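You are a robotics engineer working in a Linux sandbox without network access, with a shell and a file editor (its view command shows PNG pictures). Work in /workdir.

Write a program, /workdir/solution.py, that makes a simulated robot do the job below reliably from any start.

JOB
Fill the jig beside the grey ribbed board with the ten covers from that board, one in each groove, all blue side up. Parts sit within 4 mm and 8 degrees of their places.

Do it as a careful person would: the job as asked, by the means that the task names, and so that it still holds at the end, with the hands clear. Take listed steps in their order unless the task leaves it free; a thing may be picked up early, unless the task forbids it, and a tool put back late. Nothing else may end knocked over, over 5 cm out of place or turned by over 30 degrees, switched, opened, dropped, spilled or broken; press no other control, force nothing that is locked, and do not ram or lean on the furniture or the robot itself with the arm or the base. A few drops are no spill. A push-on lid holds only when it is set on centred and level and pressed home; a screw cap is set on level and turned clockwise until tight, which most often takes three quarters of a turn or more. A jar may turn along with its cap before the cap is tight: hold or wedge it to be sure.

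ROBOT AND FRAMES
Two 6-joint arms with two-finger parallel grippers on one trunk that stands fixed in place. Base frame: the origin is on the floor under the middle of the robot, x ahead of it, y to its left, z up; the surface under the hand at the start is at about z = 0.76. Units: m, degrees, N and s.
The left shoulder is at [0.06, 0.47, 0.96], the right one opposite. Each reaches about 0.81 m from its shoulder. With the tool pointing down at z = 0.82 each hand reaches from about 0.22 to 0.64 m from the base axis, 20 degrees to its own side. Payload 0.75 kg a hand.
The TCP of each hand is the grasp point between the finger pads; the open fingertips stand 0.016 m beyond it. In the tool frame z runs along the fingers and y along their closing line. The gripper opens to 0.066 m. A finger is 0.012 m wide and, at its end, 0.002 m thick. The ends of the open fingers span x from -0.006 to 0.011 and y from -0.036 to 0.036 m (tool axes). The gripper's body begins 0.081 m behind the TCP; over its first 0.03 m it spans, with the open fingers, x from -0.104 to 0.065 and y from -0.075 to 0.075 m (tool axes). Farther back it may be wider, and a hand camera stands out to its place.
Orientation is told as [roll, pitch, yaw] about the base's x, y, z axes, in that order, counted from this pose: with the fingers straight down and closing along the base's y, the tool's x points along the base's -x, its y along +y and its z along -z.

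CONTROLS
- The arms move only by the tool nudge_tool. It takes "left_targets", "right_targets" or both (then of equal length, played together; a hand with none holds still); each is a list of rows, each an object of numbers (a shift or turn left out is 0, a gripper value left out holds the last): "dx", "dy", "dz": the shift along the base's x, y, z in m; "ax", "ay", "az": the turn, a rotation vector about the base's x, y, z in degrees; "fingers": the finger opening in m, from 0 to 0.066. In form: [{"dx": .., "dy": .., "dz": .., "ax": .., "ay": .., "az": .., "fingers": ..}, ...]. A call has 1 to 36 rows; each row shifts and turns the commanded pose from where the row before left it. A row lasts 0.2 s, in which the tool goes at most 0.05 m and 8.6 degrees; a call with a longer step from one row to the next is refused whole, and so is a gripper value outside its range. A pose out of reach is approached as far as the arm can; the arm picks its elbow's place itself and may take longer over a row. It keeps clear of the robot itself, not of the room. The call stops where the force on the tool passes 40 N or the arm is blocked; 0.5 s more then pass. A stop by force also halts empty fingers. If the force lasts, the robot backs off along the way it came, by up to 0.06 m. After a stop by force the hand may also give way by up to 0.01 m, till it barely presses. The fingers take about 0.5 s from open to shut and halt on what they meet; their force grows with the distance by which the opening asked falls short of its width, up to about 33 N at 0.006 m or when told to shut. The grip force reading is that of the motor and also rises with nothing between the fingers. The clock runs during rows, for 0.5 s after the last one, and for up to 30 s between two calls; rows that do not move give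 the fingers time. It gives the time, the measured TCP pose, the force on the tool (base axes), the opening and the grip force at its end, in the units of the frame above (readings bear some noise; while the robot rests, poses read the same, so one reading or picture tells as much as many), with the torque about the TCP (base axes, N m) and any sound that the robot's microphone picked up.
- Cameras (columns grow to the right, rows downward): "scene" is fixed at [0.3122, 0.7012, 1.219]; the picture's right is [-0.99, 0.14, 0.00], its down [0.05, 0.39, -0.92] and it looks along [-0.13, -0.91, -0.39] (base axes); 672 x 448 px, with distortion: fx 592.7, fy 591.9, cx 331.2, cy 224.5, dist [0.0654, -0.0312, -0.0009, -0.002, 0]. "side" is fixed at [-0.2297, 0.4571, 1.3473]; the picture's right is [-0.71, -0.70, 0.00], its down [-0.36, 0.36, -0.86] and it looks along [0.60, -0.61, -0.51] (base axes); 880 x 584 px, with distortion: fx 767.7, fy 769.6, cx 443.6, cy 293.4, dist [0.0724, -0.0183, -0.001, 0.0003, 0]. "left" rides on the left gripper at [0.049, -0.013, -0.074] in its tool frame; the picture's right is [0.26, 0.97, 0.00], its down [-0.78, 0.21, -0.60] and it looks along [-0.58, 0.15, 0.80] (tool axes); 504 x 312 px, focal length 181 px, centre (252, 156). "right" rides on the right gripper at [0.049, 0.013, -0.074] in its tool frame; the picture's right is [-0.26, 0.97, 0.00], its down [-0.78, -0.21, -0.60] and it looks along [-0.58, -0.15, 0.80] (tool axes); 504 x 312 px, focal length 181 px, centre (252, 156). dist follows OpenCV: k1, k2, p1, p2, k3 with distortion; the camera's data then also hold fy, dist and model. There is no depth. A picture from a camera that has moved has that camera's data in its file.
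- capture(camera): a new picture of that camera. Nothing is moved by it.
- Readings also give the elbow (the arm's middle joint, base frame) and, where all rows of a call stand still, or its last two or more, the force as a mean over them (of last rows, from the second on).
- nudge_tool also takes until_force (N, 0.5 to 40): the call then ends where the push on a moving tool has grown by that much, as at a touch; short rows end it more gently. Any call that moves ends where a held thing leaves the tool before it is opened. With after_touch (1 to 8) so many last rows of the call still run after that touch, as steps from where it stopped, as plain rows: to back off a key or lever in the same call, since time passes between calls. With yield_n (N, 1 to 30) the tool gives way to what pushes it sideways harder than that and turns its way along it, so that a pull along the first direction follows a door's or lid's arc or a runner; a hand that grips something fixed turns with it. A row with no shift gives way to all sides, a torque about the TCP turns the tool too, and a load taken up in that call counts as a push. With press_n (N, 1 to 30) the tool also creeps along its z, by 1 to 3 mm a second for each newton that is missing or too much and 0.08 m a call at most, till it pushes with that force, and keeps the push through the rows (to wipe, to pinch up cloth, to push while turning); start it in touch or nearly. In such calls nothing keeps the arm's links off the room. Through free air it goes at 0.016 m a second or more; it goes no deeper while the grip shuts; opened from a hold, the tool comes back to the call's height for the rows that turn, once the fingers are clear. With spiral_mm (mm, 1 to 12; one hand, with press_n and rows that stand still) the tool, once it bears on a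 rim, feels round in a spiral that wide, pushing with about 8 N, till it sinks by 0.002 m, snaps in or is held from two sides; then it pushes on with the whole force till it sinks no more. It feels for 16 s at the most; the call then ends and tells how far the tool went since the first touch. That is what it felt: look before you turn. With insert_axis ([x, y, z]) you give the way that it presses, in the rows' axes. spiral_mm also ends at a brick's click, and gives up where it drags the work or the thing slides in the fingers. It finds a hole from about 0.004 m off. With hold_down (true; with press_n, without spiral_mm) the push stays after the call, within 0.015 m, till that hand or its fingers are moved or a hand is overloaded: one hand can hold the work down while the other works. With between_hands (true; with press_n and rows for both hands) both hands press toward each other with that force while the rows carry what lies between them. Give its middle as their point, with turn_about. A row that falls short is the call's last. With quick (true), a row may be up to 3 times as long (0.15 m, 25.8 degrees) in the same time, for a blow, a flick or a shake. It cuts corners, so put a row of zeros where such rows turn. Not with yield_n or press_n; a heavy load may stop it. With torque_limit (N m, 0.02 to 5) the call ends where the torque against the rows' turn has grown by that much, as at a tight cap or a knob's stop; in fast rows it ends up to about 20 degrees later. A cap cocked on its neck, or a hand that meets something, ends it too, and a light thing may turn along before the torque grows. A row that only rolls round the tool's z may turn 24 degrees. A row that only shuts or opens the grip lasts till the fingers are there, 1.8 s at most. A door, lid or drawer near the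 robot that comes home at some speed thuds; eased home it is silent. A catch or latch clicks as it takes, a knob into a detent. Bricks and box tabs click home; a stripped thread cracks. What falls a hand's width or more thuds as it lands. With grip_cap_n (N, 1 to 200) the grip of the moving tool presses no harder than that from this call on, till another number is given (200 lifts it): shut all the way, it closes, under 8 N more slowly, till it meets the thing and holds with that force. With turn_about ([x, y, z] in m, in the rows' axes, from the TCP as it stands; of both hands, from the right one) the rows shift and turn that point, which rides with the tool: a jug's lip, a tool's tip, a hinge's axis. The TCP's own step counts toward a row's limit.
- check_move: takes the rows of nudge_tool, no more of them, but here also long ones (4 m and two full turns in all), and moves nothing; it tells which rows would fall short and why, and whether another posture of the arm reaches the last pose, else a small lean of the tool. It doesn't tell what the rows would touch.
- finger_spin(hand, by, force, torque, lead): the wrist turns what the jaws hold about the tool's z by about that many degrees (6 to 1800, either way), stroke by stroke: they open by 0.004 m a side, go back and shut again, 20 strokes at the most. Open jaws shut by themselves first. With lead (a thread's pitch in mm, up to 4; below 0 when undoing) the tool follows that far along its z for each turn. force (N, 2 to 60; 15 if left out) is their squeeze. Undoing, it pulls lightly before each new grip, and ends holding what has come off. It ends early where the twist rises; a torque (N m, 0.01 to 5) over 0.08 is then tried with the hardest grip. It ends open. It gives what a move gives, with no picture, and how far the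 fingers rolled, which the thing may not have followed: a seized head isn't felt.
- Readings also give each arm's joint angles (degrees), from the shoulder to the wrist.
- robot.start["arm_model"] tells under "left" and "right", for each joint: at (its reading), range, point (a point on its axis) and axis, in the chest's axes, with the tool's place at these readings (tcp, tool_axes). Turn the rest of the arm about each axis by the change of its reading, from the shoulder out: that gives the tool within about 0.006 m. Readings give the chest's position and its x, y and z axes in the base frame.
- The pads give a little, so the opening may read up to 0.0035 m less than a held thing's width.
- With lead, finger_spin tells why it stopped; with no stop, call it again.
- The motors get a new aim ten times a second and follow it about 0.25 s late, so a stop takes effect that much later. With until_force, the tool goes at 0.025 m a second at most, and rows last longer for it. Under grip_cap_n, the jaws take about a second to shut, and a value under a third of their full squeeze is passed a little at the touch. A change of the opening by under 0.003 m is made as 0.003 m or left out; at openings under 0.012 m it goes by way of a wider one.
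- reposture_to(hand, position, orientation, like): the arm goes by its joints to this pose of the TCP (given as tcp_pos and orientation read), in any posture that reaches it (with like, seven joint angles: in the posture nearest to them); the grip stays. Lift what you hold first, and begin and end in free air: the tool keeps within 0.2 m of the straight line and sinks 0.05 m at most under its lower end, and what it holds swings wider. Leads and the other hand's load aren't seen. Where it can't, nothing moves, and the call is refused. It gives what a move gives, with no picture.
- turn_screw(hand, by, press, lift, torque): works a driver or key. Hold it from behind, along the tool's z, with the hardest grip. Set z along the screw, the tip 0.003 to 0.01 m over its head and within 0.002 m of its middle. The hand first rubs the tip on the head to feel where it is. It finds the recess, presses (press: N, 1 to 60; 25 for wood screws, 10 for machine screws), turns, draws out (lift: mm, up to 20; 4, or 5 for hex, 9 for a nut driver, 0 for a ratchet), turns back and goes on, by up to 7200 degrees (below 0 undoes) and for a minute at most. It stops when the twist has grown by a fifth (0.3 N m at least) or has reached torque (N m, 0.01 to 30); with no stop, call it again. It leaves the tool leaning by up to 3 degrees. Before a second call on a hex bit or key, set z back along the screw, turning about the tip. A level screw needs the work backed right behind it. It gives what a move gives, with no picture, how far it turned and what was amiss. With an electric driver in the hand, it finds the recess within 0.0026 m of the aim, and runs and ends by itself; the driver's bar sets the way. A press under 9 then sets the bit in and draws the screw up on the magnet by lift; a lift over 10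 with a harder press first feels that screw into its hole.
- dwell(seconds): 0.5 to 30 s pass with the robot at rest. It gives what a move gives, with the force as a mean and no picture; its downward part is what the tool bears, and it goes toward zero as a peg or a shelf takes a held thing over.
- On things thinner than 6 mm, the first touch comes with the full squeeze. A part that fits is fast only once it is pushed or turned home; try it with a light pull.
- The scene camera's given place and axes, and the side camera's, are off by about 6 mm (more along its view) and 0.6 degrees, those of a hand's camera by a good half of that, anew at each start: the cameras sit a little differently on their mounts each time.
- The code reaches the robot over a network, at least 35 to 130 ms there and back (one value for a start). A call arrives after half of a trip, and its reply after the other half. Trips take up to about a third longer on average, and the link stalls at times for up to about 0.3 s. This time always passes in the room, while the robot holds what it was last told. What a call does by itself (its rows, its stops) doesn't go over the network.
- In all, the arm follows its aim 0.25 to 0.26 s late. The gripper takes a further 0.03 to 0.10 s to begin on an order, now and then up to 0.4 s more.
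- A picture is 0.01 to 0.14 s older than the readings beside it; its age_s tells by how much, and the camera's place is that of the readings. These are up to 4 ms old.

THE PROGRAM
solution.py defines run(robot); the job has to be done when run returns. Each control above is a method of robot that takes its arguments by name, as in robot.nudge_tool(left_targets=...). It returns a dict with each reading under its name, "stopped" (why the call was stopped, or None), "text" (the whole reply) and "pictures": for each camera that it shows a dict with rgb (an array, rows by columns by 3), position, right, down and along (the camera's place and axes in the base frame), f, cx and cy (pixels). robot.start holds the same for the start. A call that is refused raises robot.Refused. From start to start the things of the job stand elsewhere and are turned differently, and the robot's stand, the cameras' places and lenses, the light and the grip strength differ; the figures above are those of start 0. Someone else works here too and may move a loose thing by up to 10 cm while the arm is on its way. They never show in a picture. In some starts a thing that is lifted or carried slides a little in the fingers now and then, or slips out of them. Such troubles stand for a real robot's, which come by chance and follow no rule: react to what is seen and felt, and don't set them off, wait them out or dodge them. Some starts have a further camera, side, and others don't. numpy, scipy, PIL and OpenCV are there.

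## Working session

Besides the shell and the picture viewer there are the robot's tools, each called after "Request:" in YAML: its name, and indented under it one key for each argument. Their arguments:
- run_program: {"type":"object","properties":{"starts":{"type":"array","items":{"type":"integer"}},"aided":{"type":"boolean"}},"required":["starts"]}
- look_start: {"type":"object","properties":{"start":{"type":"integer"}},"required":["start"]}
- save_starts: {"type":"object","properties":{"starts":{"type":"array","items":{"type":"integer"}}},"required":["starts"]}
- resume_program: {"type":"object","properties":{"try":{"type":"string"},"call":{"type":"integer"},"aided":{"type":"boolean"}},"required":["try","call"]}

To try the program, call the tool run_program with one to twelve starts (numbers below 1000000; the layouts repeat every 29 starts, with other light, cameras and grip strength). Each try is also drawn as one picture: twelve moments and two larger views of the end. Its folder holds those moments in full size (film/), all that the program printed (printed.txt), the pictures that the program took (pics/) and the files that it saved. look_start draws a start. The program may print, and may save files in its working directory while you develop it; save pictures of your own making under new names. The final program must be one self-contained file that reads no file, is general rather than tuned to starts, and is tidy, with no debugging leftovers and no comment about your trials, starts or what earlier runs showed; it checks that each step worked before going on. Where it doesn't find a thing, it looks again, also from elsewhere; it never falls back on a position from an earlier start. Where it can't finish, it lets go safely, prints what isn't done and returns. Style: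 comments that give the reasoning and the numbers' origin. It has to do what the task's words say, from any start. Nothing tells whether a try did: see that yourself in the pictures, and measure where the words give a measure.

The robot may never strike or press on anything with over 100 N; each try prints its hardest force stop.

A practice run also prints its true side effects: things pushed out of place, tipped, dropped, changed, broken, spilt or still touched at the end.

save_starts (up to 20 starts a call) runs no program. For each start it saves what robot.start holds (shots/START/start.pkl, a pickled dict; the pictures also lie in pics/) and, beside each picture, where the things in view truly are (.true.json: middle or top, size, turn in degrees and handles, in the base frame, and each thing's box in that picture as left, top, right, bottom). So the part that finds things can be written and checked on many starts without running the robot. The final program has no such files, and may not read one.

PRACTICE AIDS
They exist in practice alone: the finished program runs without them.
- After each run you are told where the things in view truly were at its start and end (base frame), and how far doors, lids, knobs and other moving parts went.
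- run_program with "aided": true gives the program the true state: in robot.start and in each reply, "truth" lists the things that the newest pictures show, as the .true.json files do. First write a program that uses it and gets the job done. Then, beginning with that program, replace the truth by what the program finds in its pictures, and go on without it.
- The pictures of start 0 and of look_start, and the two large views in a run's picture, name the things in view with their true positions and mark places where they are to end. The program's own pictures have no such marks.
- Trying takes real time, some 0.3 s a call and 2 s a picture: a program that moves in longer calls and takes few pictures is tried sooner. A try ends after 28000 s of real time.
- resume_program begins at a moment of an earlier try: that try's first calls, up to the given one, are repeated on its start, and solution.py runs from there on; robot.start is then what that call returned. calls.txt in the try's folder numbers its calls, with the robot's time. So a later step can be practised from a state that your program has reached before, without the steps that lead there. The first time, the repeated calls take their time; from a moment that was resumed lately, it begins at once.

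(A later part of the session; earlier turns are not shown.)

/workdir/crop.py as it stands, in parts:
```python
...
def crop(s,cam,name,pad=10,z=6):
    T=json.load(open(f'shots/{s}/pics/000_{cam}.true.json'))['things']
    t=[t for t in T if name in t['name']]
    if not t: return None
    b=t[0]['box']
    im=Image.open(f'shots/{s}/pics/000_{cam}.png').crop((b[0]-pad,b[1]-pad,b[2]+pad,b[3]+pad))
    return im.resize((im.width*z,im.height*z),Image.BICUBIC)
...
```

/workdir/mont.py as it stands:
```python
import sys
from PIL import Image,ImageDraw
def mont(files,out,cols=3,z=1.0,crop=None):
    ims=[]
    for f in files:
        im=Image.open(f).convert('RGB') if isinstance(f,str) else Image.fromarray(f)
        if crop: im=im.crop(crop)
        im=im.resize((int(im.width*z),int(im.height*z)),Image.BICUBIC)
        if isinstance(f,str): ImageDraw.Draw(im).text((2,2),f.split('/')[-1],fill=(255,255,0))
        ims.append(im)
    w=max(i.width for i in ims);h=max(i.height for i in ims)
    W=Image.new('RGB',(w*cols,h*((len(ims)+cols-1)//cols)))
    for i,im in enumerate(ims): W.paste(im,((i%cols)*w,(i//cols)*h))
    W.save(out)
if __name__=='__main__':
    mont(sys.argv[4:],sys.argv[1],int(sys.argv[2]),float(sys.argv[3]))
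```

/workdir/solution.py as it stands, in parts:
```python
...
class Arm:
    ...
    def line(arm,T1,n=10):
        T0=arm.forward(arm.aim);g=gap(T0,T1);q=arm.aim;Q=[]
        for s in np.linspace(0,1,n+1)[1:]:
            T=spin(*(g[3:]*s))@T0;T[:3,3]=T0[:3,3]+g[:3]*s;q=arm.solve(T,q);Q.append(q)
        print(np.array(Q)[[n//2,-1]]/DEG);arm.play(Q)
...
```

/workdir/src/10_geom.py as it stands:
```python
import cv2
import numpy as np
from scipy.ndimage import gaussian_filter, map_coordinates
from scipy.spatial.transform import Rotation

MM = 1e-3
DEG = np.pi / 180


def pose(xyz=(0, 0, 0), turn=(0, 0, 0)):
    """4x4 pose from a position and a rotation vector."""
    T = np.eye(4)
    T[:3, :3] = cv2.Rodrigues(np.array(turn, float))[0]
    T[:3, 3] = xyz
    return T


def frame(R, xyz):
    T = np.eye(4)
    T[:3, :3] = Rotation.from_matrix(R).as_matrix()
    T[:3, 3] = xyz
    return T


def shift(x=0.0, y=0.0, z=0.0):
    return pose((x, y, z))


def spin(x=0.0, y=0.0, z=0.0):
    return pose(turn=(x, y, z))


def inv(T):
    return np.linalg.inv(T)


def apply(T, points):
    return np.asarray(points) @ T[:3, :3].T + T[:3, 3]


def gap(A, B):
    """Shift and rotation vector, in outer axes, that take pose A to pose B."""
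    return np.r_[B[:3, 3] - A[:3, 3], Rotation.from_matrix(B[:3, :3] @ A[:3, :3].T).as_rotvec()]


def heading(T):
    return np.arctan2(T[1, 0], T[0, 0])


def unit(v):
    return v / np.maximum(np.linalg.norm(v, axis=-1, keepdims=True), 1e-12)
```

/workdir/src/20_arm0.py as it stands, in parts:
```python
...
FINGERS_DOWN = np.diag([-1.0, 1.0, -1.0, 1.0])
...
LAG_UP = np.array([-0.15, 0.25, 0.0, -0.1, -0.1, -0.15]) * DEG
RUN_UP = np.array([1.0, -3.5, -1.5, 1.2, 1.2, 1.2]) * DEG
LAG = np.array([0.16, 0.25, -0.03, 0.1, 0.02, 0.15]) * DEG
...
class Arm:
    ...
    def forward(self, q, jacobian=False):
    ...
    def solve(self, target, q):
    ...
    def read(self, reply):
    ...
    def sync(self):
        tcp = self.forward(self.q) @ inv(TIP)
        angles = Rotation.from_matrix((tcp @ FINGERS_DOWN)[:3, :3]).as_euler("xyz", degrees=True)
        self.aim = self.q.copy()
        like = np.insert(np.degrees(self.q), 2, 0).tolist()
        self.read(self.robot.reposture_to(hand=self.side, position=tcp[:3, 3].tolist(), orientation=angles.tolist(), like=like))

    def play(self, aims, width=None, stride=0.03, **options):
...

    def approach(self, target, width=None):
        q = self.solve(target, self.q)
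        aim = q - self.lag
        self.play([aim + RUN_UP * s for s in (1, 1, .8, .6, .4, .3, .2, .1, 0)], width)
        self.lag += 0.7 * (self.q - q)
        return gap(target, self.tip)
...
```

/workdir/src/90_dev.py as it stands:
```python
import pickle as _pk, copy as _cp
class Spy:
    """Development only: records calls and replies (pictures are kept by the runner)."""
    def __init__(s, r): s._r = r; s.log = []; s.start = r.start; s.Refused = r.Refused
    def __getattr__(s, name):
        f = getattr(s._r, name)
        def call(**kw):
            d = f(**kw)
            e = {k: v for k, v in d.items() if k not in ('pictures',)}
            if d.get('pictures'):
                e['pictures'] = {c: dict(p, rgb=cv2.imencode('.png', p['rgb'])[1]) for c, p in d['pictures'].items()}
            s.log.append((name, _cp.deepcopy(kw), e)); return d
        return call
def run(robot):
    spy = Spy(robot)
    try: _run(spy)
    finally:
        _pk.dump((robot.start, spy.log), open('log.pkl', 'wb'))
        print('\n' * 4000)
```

Request:
run_program:
  starts: [0]
  aided: true

```text
start 0: the program ran to its end; ended at 65 s after 40 calls; force stops 0; side effects: none; picture: runs/008_start0/film.png
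truly, at the start (base frame, m): grooved jig number eight middle [0.349, -0.108, 0.768], turned 84.0 degrees; moulded cover middle [0.268, 0.124, 0.773], turned -97.0 degrees; moulded cover middle [0.254, 0.051, 0.773], turned -96.0 degrees; moulded cover middle [0.307, 0.117, 0.773], turned -103.0 degrees; moulded cover middle [0.292, 0.042, 0.773], turned -100.0 degrees; moulded cover middle [0.345, 0.112, 0.773], turned -99.0 degrees; moulded cover middle [0.33, 0.034, 0.773], turned -96.0 degrees; moulded cover middle [0.383, 0.104, 0.773], turned -102.0 degrees; moulded cover middle [0.368, 0.027, 0.773], turned -94.0 degrees; moulded cover middle [0.421, 0.094, 0.773], turned -107.0 degrees; moulded cover middle [0.406, 0.019, 0.773], turned -106.0 degrees; ribbed board middle [0.338, 0.073, 0.765], turned -101.0 degrees; press lever middle [0.609, -0.22, 1.078], turned to -0.0 degrees (shut 0.0, open 80.0); hand roller middle [0.51, 0.063, 0.772], turned -90.0 degrees; roller wheel middle [0.51, 0.0, 0.775], turned to 0.4 degrees (shut 0.0, open 360.0); plastic cover middle [0.498, 0.28, 0.776], turned -90.0 degrees
truly, at the end (base frame, m): grooved jig number eight middle [0.349, -0.108, 0.768], turned 84.0 degrees; moulded cover middle [0.273, 0.125, 0.773], turned -97.0 degrees; moulded cover middle [0.259, 0.052, 0.773], turned -96.0 degrees; moulded cover middle [0.311, 0.118, 0.773], turned -103.0 degrees; moulded cover middle [0.296, 0.043, 0.773], turned -99.0 degrees; moulded cover middle [0.35, 0.113, 0.773], turned -99.0 degrees; moulded cover middle [0.33, 0.03, 0.773], turned -94.0 degrees; moulded cover middle [0.388, 0.105, 0.773], turned -102.0 degrees; moulded cover middle [0.373, 0.028, 0.773], turned -94.0 degrees; moulded cover middle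 [0.426, 0.096, 0.773], turned -107.0 degrees; moulded cover middle [0.411, 0.02, 0.773], turned -106.0 degrees; ribbed board middle [0.343, 0.074, 0.765], turned -101.0 degrees; hand roller middle [0.51, 0.063, 0.772], turned -90.0 degrees; roller wheel middle [0.51, 0.0, 0.775], turned to 0.4 degrees (shut 0.0, open 360.0); clear key middle [0.61, 0.078, 0.786], slid to -0.0 (shut 0.0, open 0.002); plastic cover middle [0.498, 0.28, 0.776], turned -90.0 degrees
truly, parts that move: press lever turns from 0 (shut) to 80 (open) degrees: -0 at the start, -0 to -0 on the way, -0 at the end; roller wheel turns from 0 (shut) to 360 (open) degrees: 0.4 at the start, 0.4 to 0.4 on the way, 0.4 at the end; clear key slides from 0 (shut) to 2 (open) mm: -0 at the start, -0 to -0 on the way, -0 at the end; plus-one key slides from 0 (shut) to 2 (open) mm: -0 at the start, -0 to -0 on the way, -0 at the end
```

```bash
cd /workdir; d=$(ls -d runs/* | tail -1); grep . $d/printed.txt; python3 mont.py v/m.png 3 1.2 $(ls $d/pics/*.png | grep -v 000_ | grep -v side)
```

```text
0.12 [-0.36 -1.01 -4.09 -5.27  2.75 -0.83] [ 0.15 -0.14  1.3   0.1  -0.68  0.17]
pic right [333.63  43.89 887.91] 0.066 [0.9 3.  1.4] ([0.33, 0.034, 0.773], -96.0, 0)
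0.06 [ 0.94 -0.6  -1.14 -4.85  0.81 -2.  ] [ 0.1   0.18  0.83  0.04 -0.34  0.2 ]
pic right [334.93  44.3  830.86] 0.066 [0.9 1.8 2.1] ([0.33, 0.034, 0.773], -96.0, 0)
0.03 [-0.34 -1.55 -2.93 -3.51  4.24 -1.14] [ 0.04  0.18  1.22  0.12 -0.54  0.18]
pic right [333.64  43.34 799.07] 0.03 [ -7.4 -12.8   1.2] ([0.33, 0.034, 0.773], -96.0, 0)
0.015 [-0.45  0.09  0.09 -6.34  3.86 -1.99] [0.06 0.59 0.41 0.14 0.17 0.28]
pic right [333.53  44.98 787.09] 0.03 [ -7.1 -12.9   0.7] ([0.33, 0.034, 0.773], -96.0, 0)
[-0.3  -0.17 13.6  -7.92  4.36 -2.18] [-4.7 -7.6  1.3]
[ -0.51  -0.48  10.59 -11.22   6.22  -2.18] [ -7.1 -12.6   0.9]
[-0.27 -0.06  9.24 -9.84  5.22 -2.1 ] [-5.4 -9.2  1.8]
[ 0.3   0.33  4.44 -3.49  2.14  5.69] [2.6 6.  1.3]
[ 0.44  0.23  4.11 -4.11  0.97  6.01] [-2.4 -2.5  1.6]
[ 0.53  0.48  2.07 -1.36 -0.55  6.08] [2.4 4.6 1. ]
[ 0.76  0.71  1.72 -0.25 -1.46  6.08] [1.  1.3 1.6]
[ 1.16  0.82  0.61  0.8  -2.02  5.72] [-1.5 -3.1  2.4]
[ 1.46  1.05 -1.96  4.72 -4.29  5.6 ] [ 5.9  9.3 10.3]
[ 1.45  1.12 -1.95  4.91 -4.36  5.64] [-1.4 -2.3  7.7]
pic right [335.43  46.01 770.05] 0.0301 [-1.4 -2.3  7.7] ([0.33, 0.034, 0.773], -96.0, 0)
[-0.78  3.26 -1.97 10.43 -4.97  9.41] [ 3.   7.7 11.6]
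pic right [333.2   48.16 770.03] 0.0118 [ 3.   7.7 11.6] ([0.329, 0.035, 0.774], -96.0, 6)
pic right [333.83  45.06 802.45] 0.0118 [ -7.1 -10.6   0.2] ([0.33, 0.032, 0.806], -97.0, 6)
pic right [300.4    2.03 904.28] 0.0118 [0.4 2.3 2.5] ([0.282, 0.006, 0.908], 179.0, 8)
[[ 30.48   0.94 132.5   78.3   45.41 -28.55]
 [ 35.64  29.3  131.16 124.01  78.77 -73.95]]
pic left [300.4    2.03 904.28] 0.0118 [0.4 2.3 2.5] ([0.282, 0.005, 0.906], 179.0, 8)
pic side [300.4    2.03 904.28] 0.0118 [0.4 2.3 2.5] ([0.282, 0.005, 0.906], 179.0, 8)
[[ 37.86  33.42 125.46 125.91  77.23 -73.07]
 [ 39.17  36.14 121.47 126.95  76.09 -72.32]]
pic left [300.4    2.03 904.28] 0.0118 [0.4 2.3 2.5] ([0.282, 0.004, 0.905], 179.0, 8)
[[ 17.95  -8.43 125.19  41.11  58.29  -2.87]
 [ 14.38 -13.85 113.43   0.01  80.45  14.34]]
pic right [335.5   45.44 814.94] 0.0198 [-2.3 -4.4  0.8] ([0.33, 0.03, 0.773], -94.0, 0)
```

View /workdir/v/m.png

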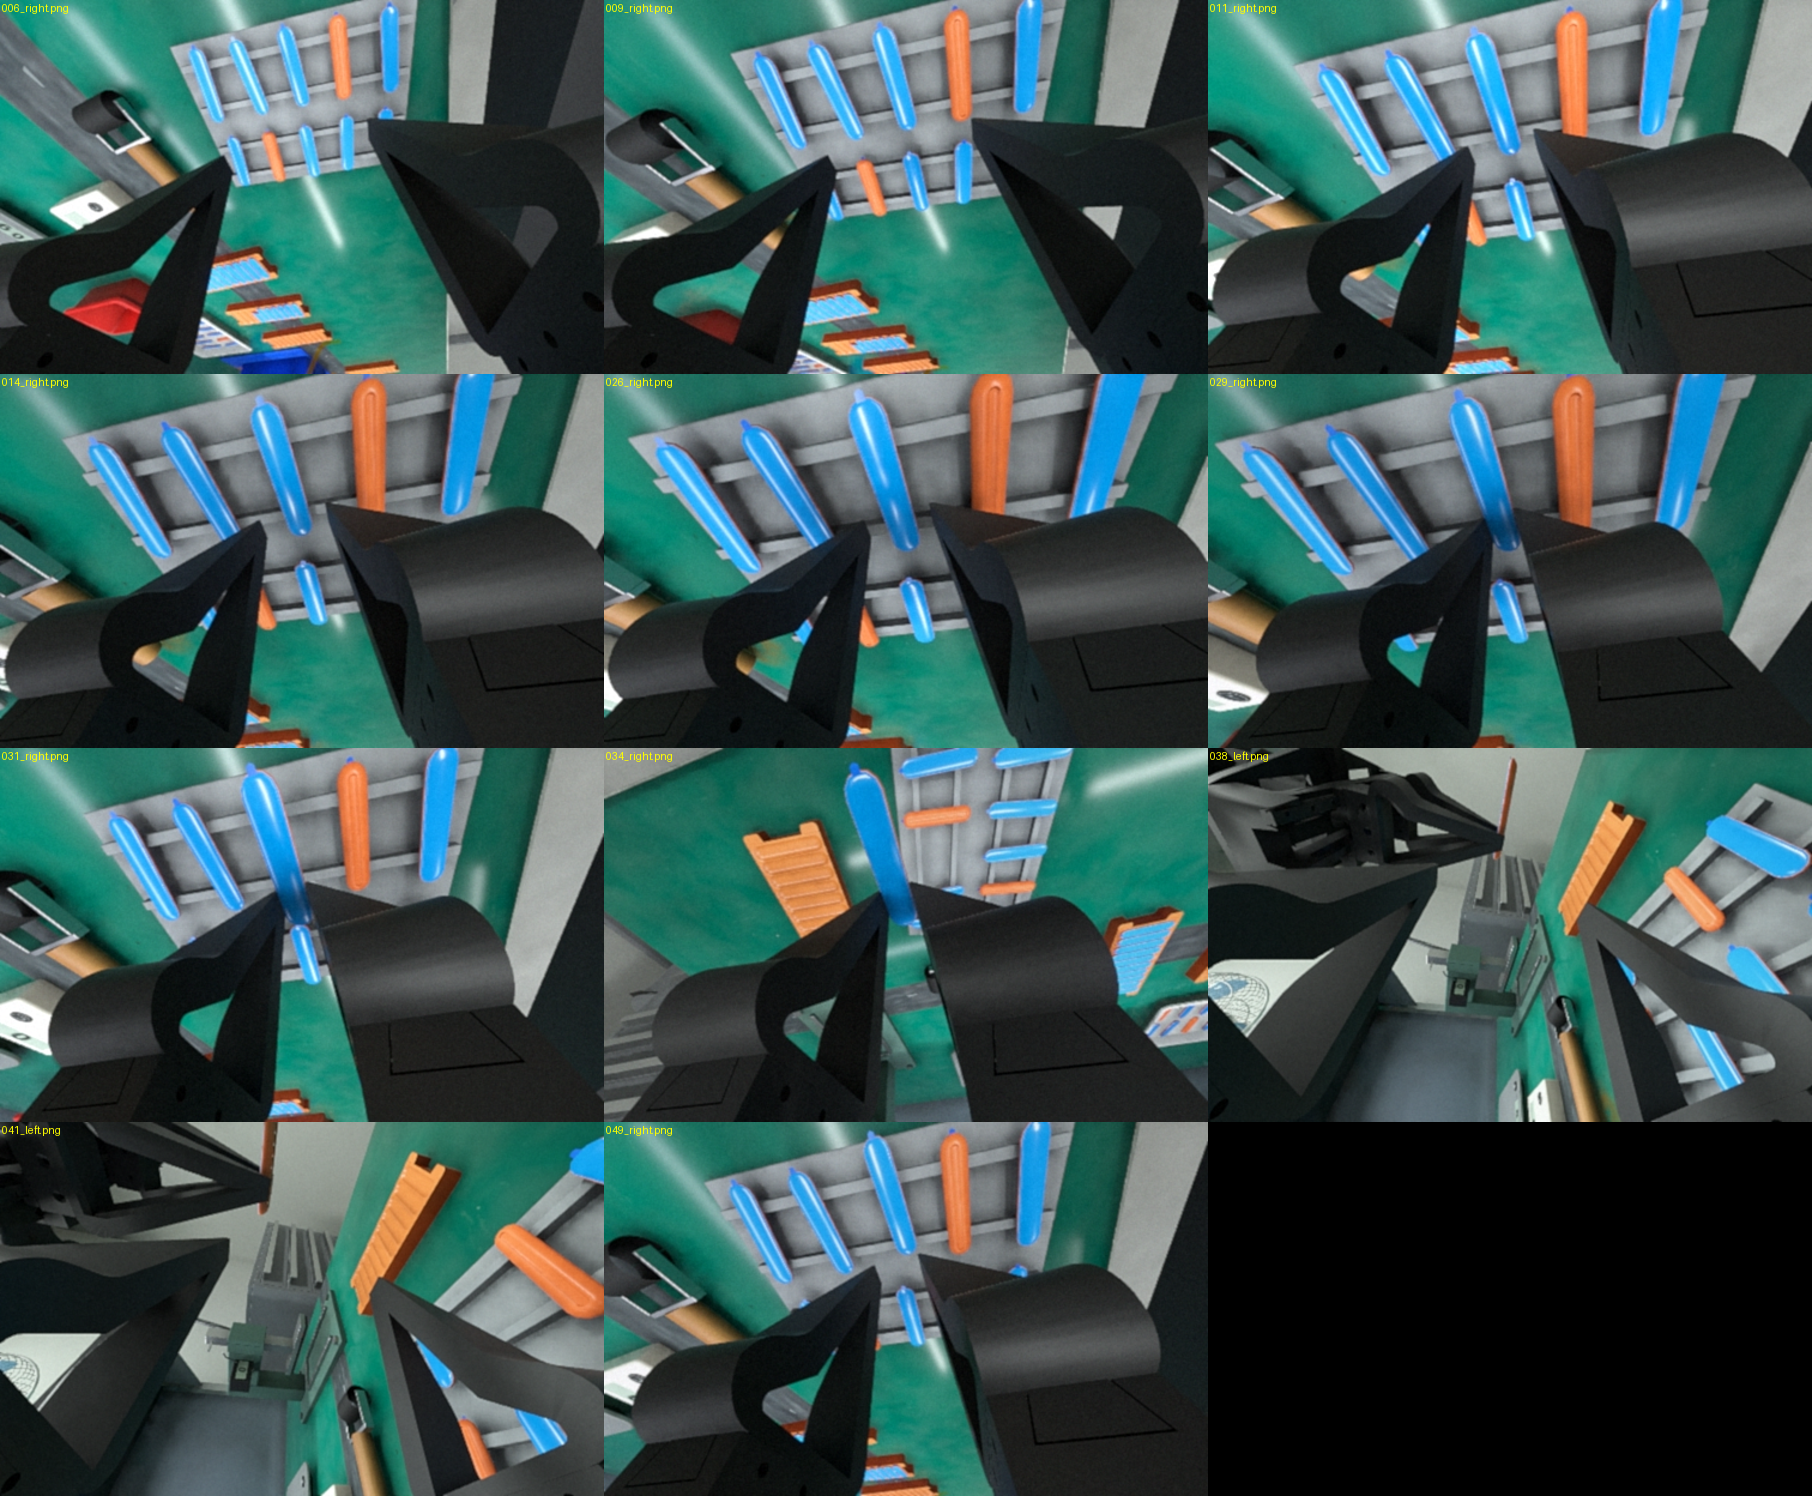

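```bash
cd /workdir; python3 - <<'E'
from PIL import Image
d='runs/008_start0/pics/'
def c(f,b,z): 
    im=Image.open(d+f).crop(b);return im.resize((im.width*z,im.height*z),Image.BICUBIC)
W=Image.new('RGB',(1700,1250))
W.paste(c('026_right.png',(190,0,450,160),4),(0,0))
W.paste(c('034_right.png',(180,0,300,160),4),(1050,0))
W.paste(c('041_left.png',(180,0,260,95),6),(0,650))
W.paste(c('038_left.png',(220,0,280,100),6),(490,650))
W.paste(c('041_left.png',(390,10,504,170),4),(860,620))
W.paste(c('038_left.png',(410,40,504,160),4),(1320,650))
W.save('v/m.png')
E
```

```text
(no output)
```

View /workdir/v/m.png

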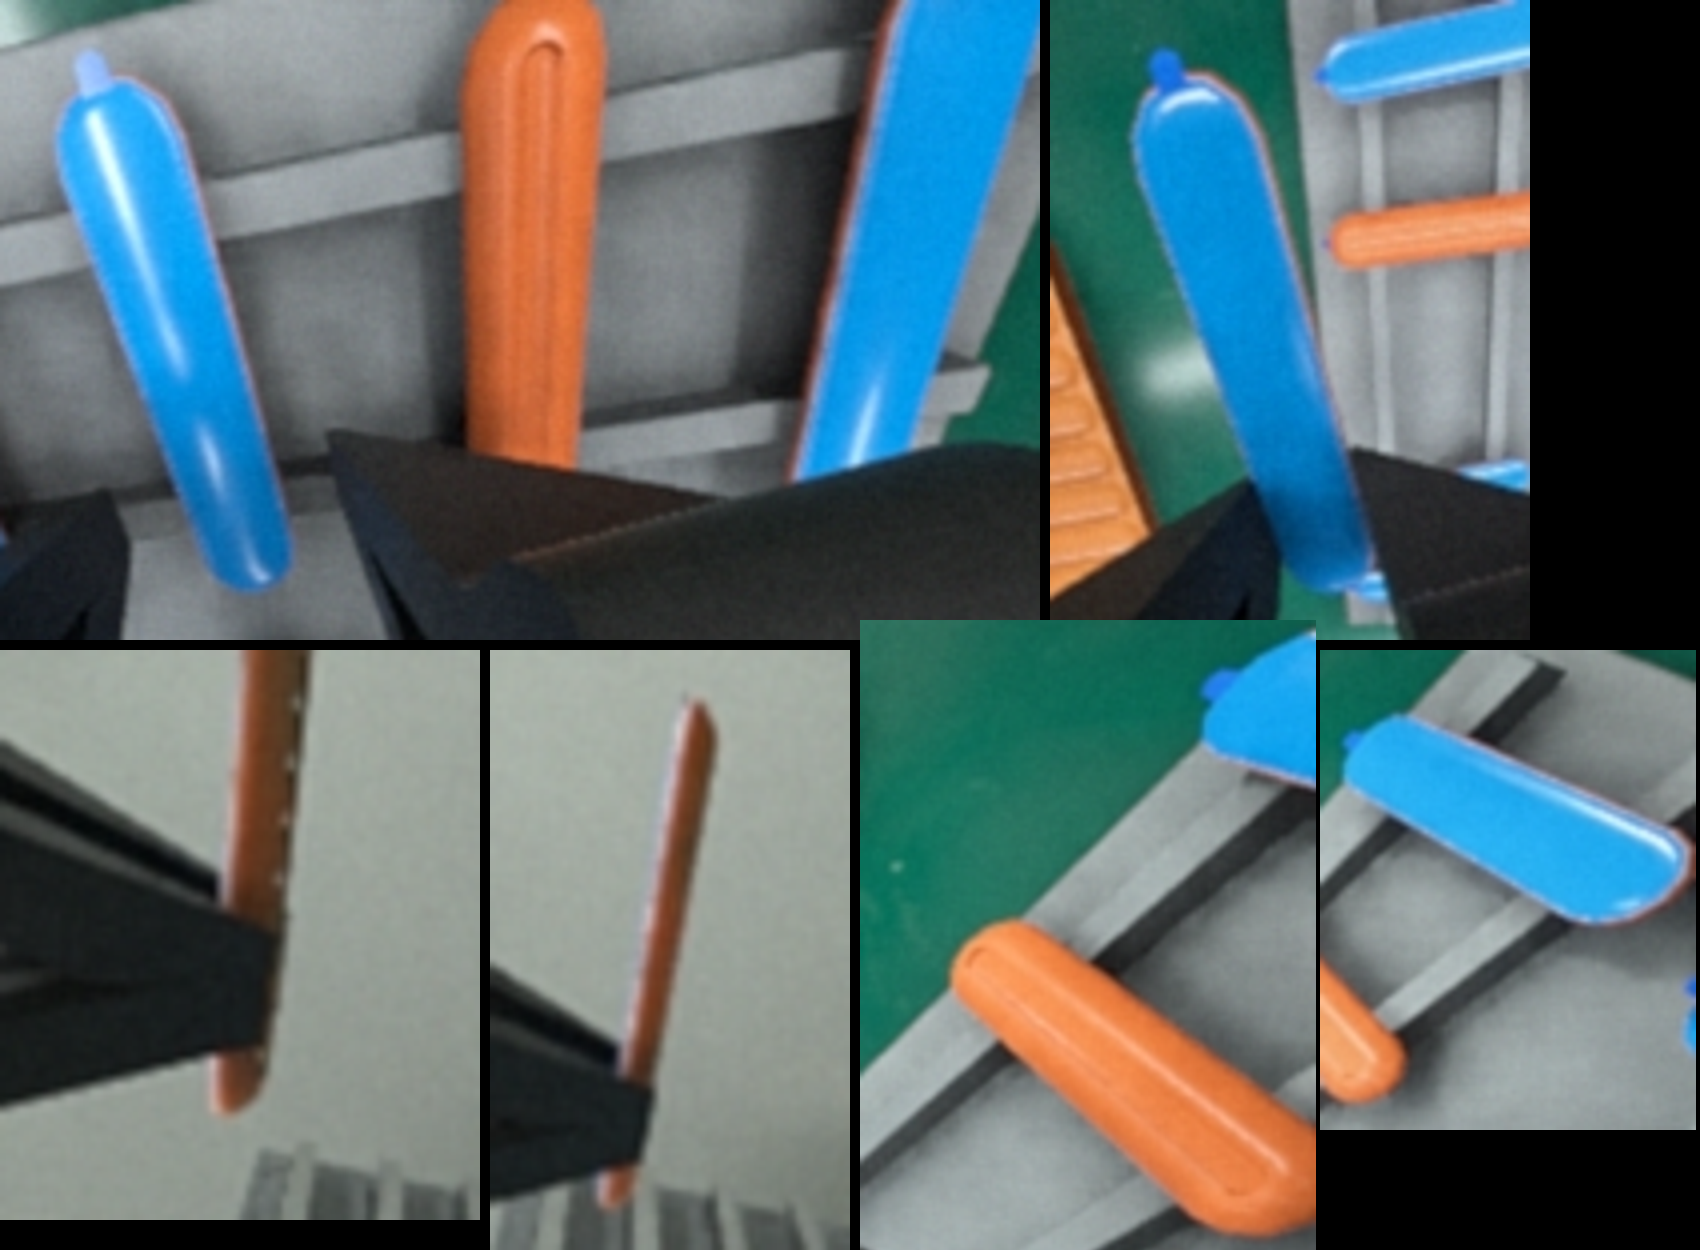

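```bash
cd /workdir; python3 - <<'E'
from mont import *
mont([f'shots/{s}/pics/000_{"left" if s%3 else "right"}.png' for s in range(1,37)],'v/m.png',6,0.8,(80,0,440,230))
E
```

```text
(no output)
```

View /workdir/v/m.png

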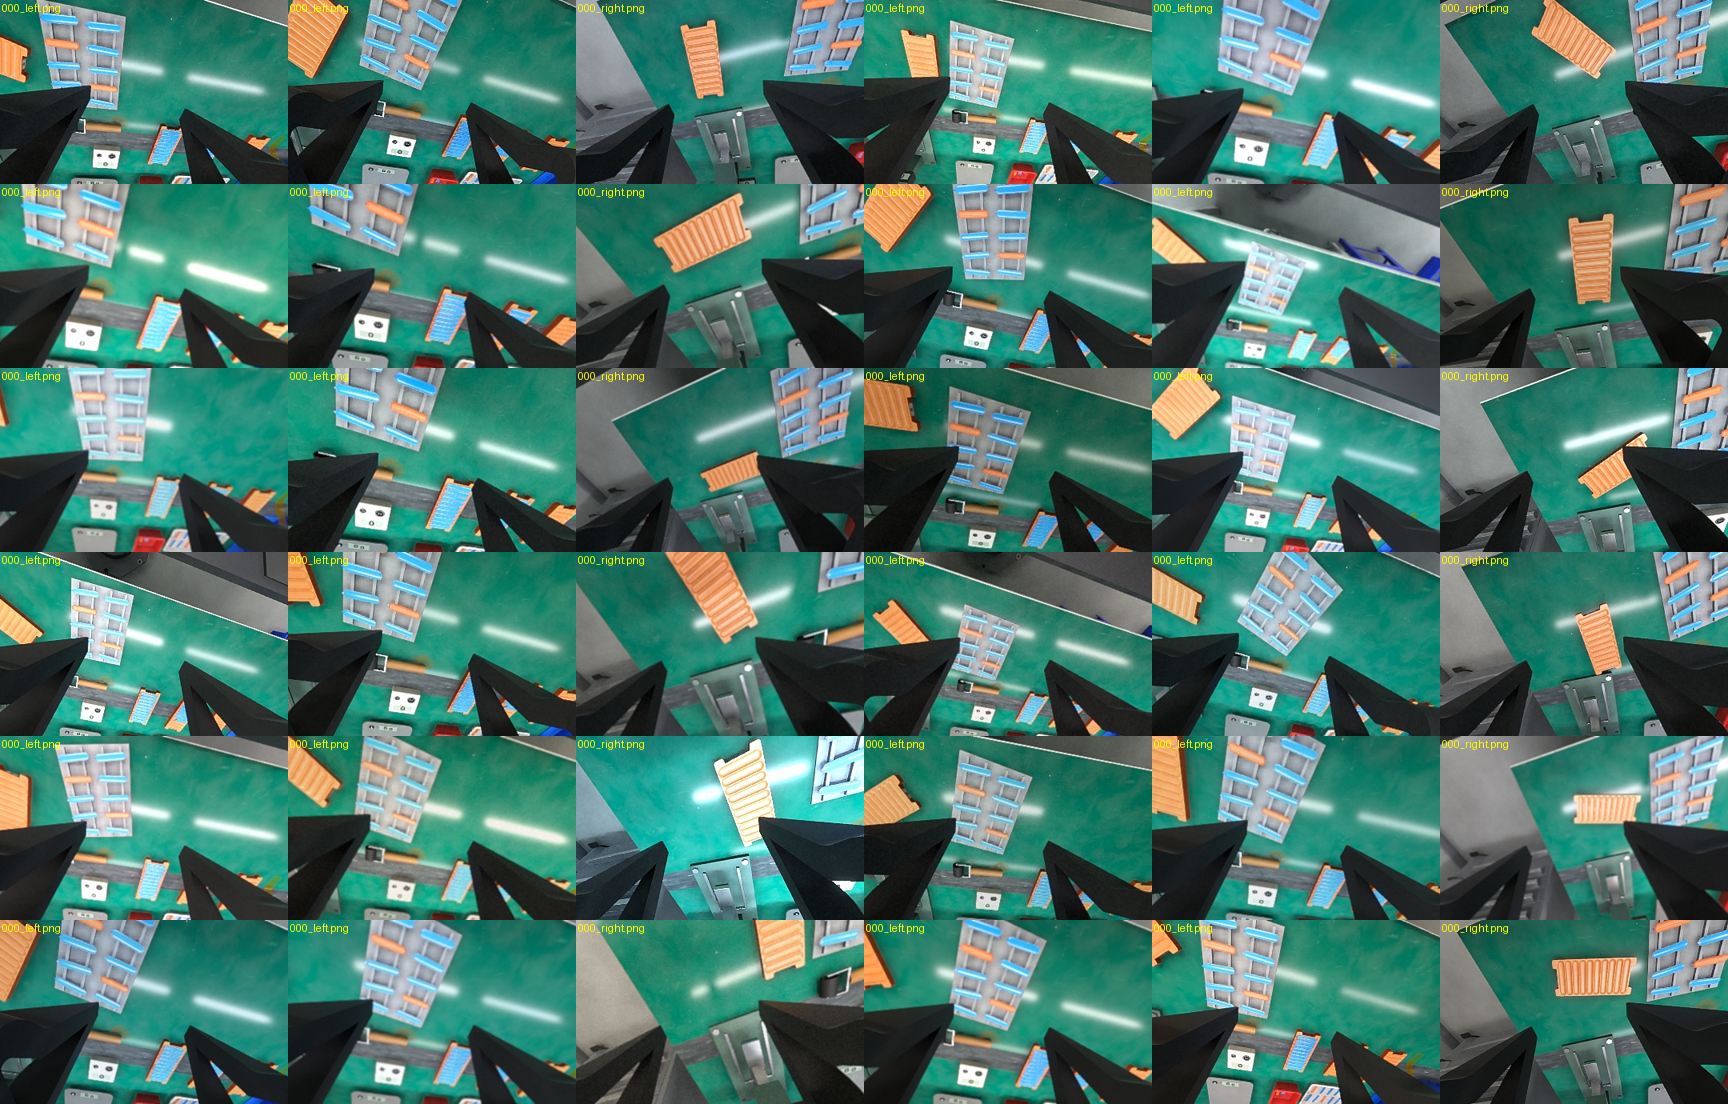

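```bash
cd /workdir; python3 - <<'E'
s=open('src/20_arm0.py').read()
i=s.index('    def approach')
s=s[:i]+'''    def route(self, goal, n=8):
        """Joint waypoints to goal that keep the fingertips on a straight line."""
        start = self.solve(self.tip, self.q)
        end = self.forward(goal)[:3, 3]
        path = []
        for s in np.linspace(0, 1, n + 1)[1:]:
            q = start + (goal - start) * s
            T = self.forward(q)
            T[:3, 3] = self.tip[:3, 3] + (end - self.tip[:3, 3]) * s
            on_line = self.solve(T, q)
            path.append(q if on_line is None else on_line)
        return path

    def posture(self, target):
        """Joints for a pose with the hand pointing roughly down, or None."""
        wrist = apply(target, [0, 0, -0.216]) - self.points[1]
        if np.linalg.norm(wrist) > 0.597: return None
        sign = -self.axes[0][2]
        waist = -sign * np.arctan2(wrist[1], wrist[0])
        roll = waist + sign * heading(target @ FINGERS_DOWN)
        q = self.solve(target, np.array([waist, 0.5, 1.4, 0, 1.2, (roll + np.pi) % (2 * np.pi) - np.pi]))
        if q is None or (q < self.limits[:, 0] + 5 * DEG).any() or (q > self.limits[:, 1] - 5 * DEG).any(): return None
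        return q

    def approach(self, q, width=None, travel=False):
        aim = q - self.lag
        aims = [p - self.lag + RUN_UP for p in self.route(q, 6)] if travel else []
        aims += [aim + RUN_UP * s for s in (1, 1, .75, .55, .4, .27, .16, .07, 0, 0)] + [aim + RELAX]
        self.play(aims, width)
        self.lag += 0.7 * (self.q - q)
        return gap(self.forward(q), self.tip)
'''
s=s.replace("RUN_UP = np.array([1.0, -3.5, -1.5, 1.2, 1.2, 1.2]) * DEG","RUN_UP = np.array([1.0, -4.0, -2.2, 1.2, 1.2, 1.2]) * DEG\nRELAX = np.array([0.1, -1.0, -0.25, 0.1, 0.1, 0.15]) * DEG")
open('src/20_arm0.py','w').write(s)
E
cat > e5.py <<'E'
np.set_printoptions(precision=2,suppress=True,linewidth=200)
def _run(robot):
    T=robot.start['truth']
    board=[t for t in T if 'ribbed' in t['name']][0];jig=[t for t in T if 'jig' in t['name']][0]
    B=pose(board['centre'][:2]+[0.771],(0,0,board['yaw']*DEG));J=pose(jig['centre'][:2]+[0.776],(0,0,jig['yaw']*DEG))
    R=Arm(robot,'right');R.sync();L=Arm(robot,'left');L.sync()
    park={'left':shift(0.33,0.42,1.0)@FINGERS_DOWN,'right':shift(0.30,-0.36,1.0)@FINGERS_DOWN}
    def go(a,T,w=0.066,pic=True,rep=0):
        q=a.posture(T)
        if q is None: print('unreachable');return
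        e=a.approach(q,w,True);print(a.side,'r %.3f'%np.linalg.norm(T[:2,3]-a.points[1][:2]),q/DEG,e[:3]*1e3,a.lag/DEG)
        if pic: robot.capture(camera=a.side)
        E=[a.approach(q)[:3]*1e3 for _ in range(rep)]
        if rep: print('  rep',np.mean(E,0),np.std(E,0),np.abs(E).max(0),a.lag/DEG)
    go(R,park['right'],pic=False)
    go(L,shift(0.30,0.10,0.97)@FINGERS_DOWN)
    for u,v,yaw in [(-0.038,-0.078,0),(-0.038,0.078,0),(0.038,0.039,0),(0.038,-0.078,0),(0.038,-0.039,180)]:
        go(L,B@shift(u,v,0.045)@spin(z=yaw*DEG)@FINGERS_DOWN,0.03 if v>0 else 0.066,rep=5*(v==0.078))
    go(L,B@shift(0,0,0.13)@FINGERS_DOWN)
    go(L,park['left'],pic=False)
    go(R,shift(0.30,-0.12,0.97)@FINGERS_DOWN)
    for u,v,yaw in [(0.038,-0.078,180),(0.038,0,180),(-0.038,-0.078,180)]:
        go(R,B@shift(u,v,0.045)@spin(z=yaw*DEG)@FINGERS_DOWN,0.03,rep=5*(v==0))
    for yaw in (0,180):
        go(R,shift(0.33,-0.1,0.86)@spin(z=heading(J)+yaw*DEG)@FINGERS_DOWN,pic=False)
        go(R,J@shift(0,0,0.10)@spin(z=yaw*DEG)@FINGERS_DOWN)
        for v in (-0.0666,0.0666):
            go(R,J@shift(0,v,0.035)@spin(z=yaw*DEG)@FINGERS_DOWN,0.012,rep=5*(v>0 and yaw==0))
    go(R,park['right'],pic=False)
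E
cat src/10_geom.py src/20_arm0.py e5.py src/90_dev.py > solution.py
```

```text
(no output)
```

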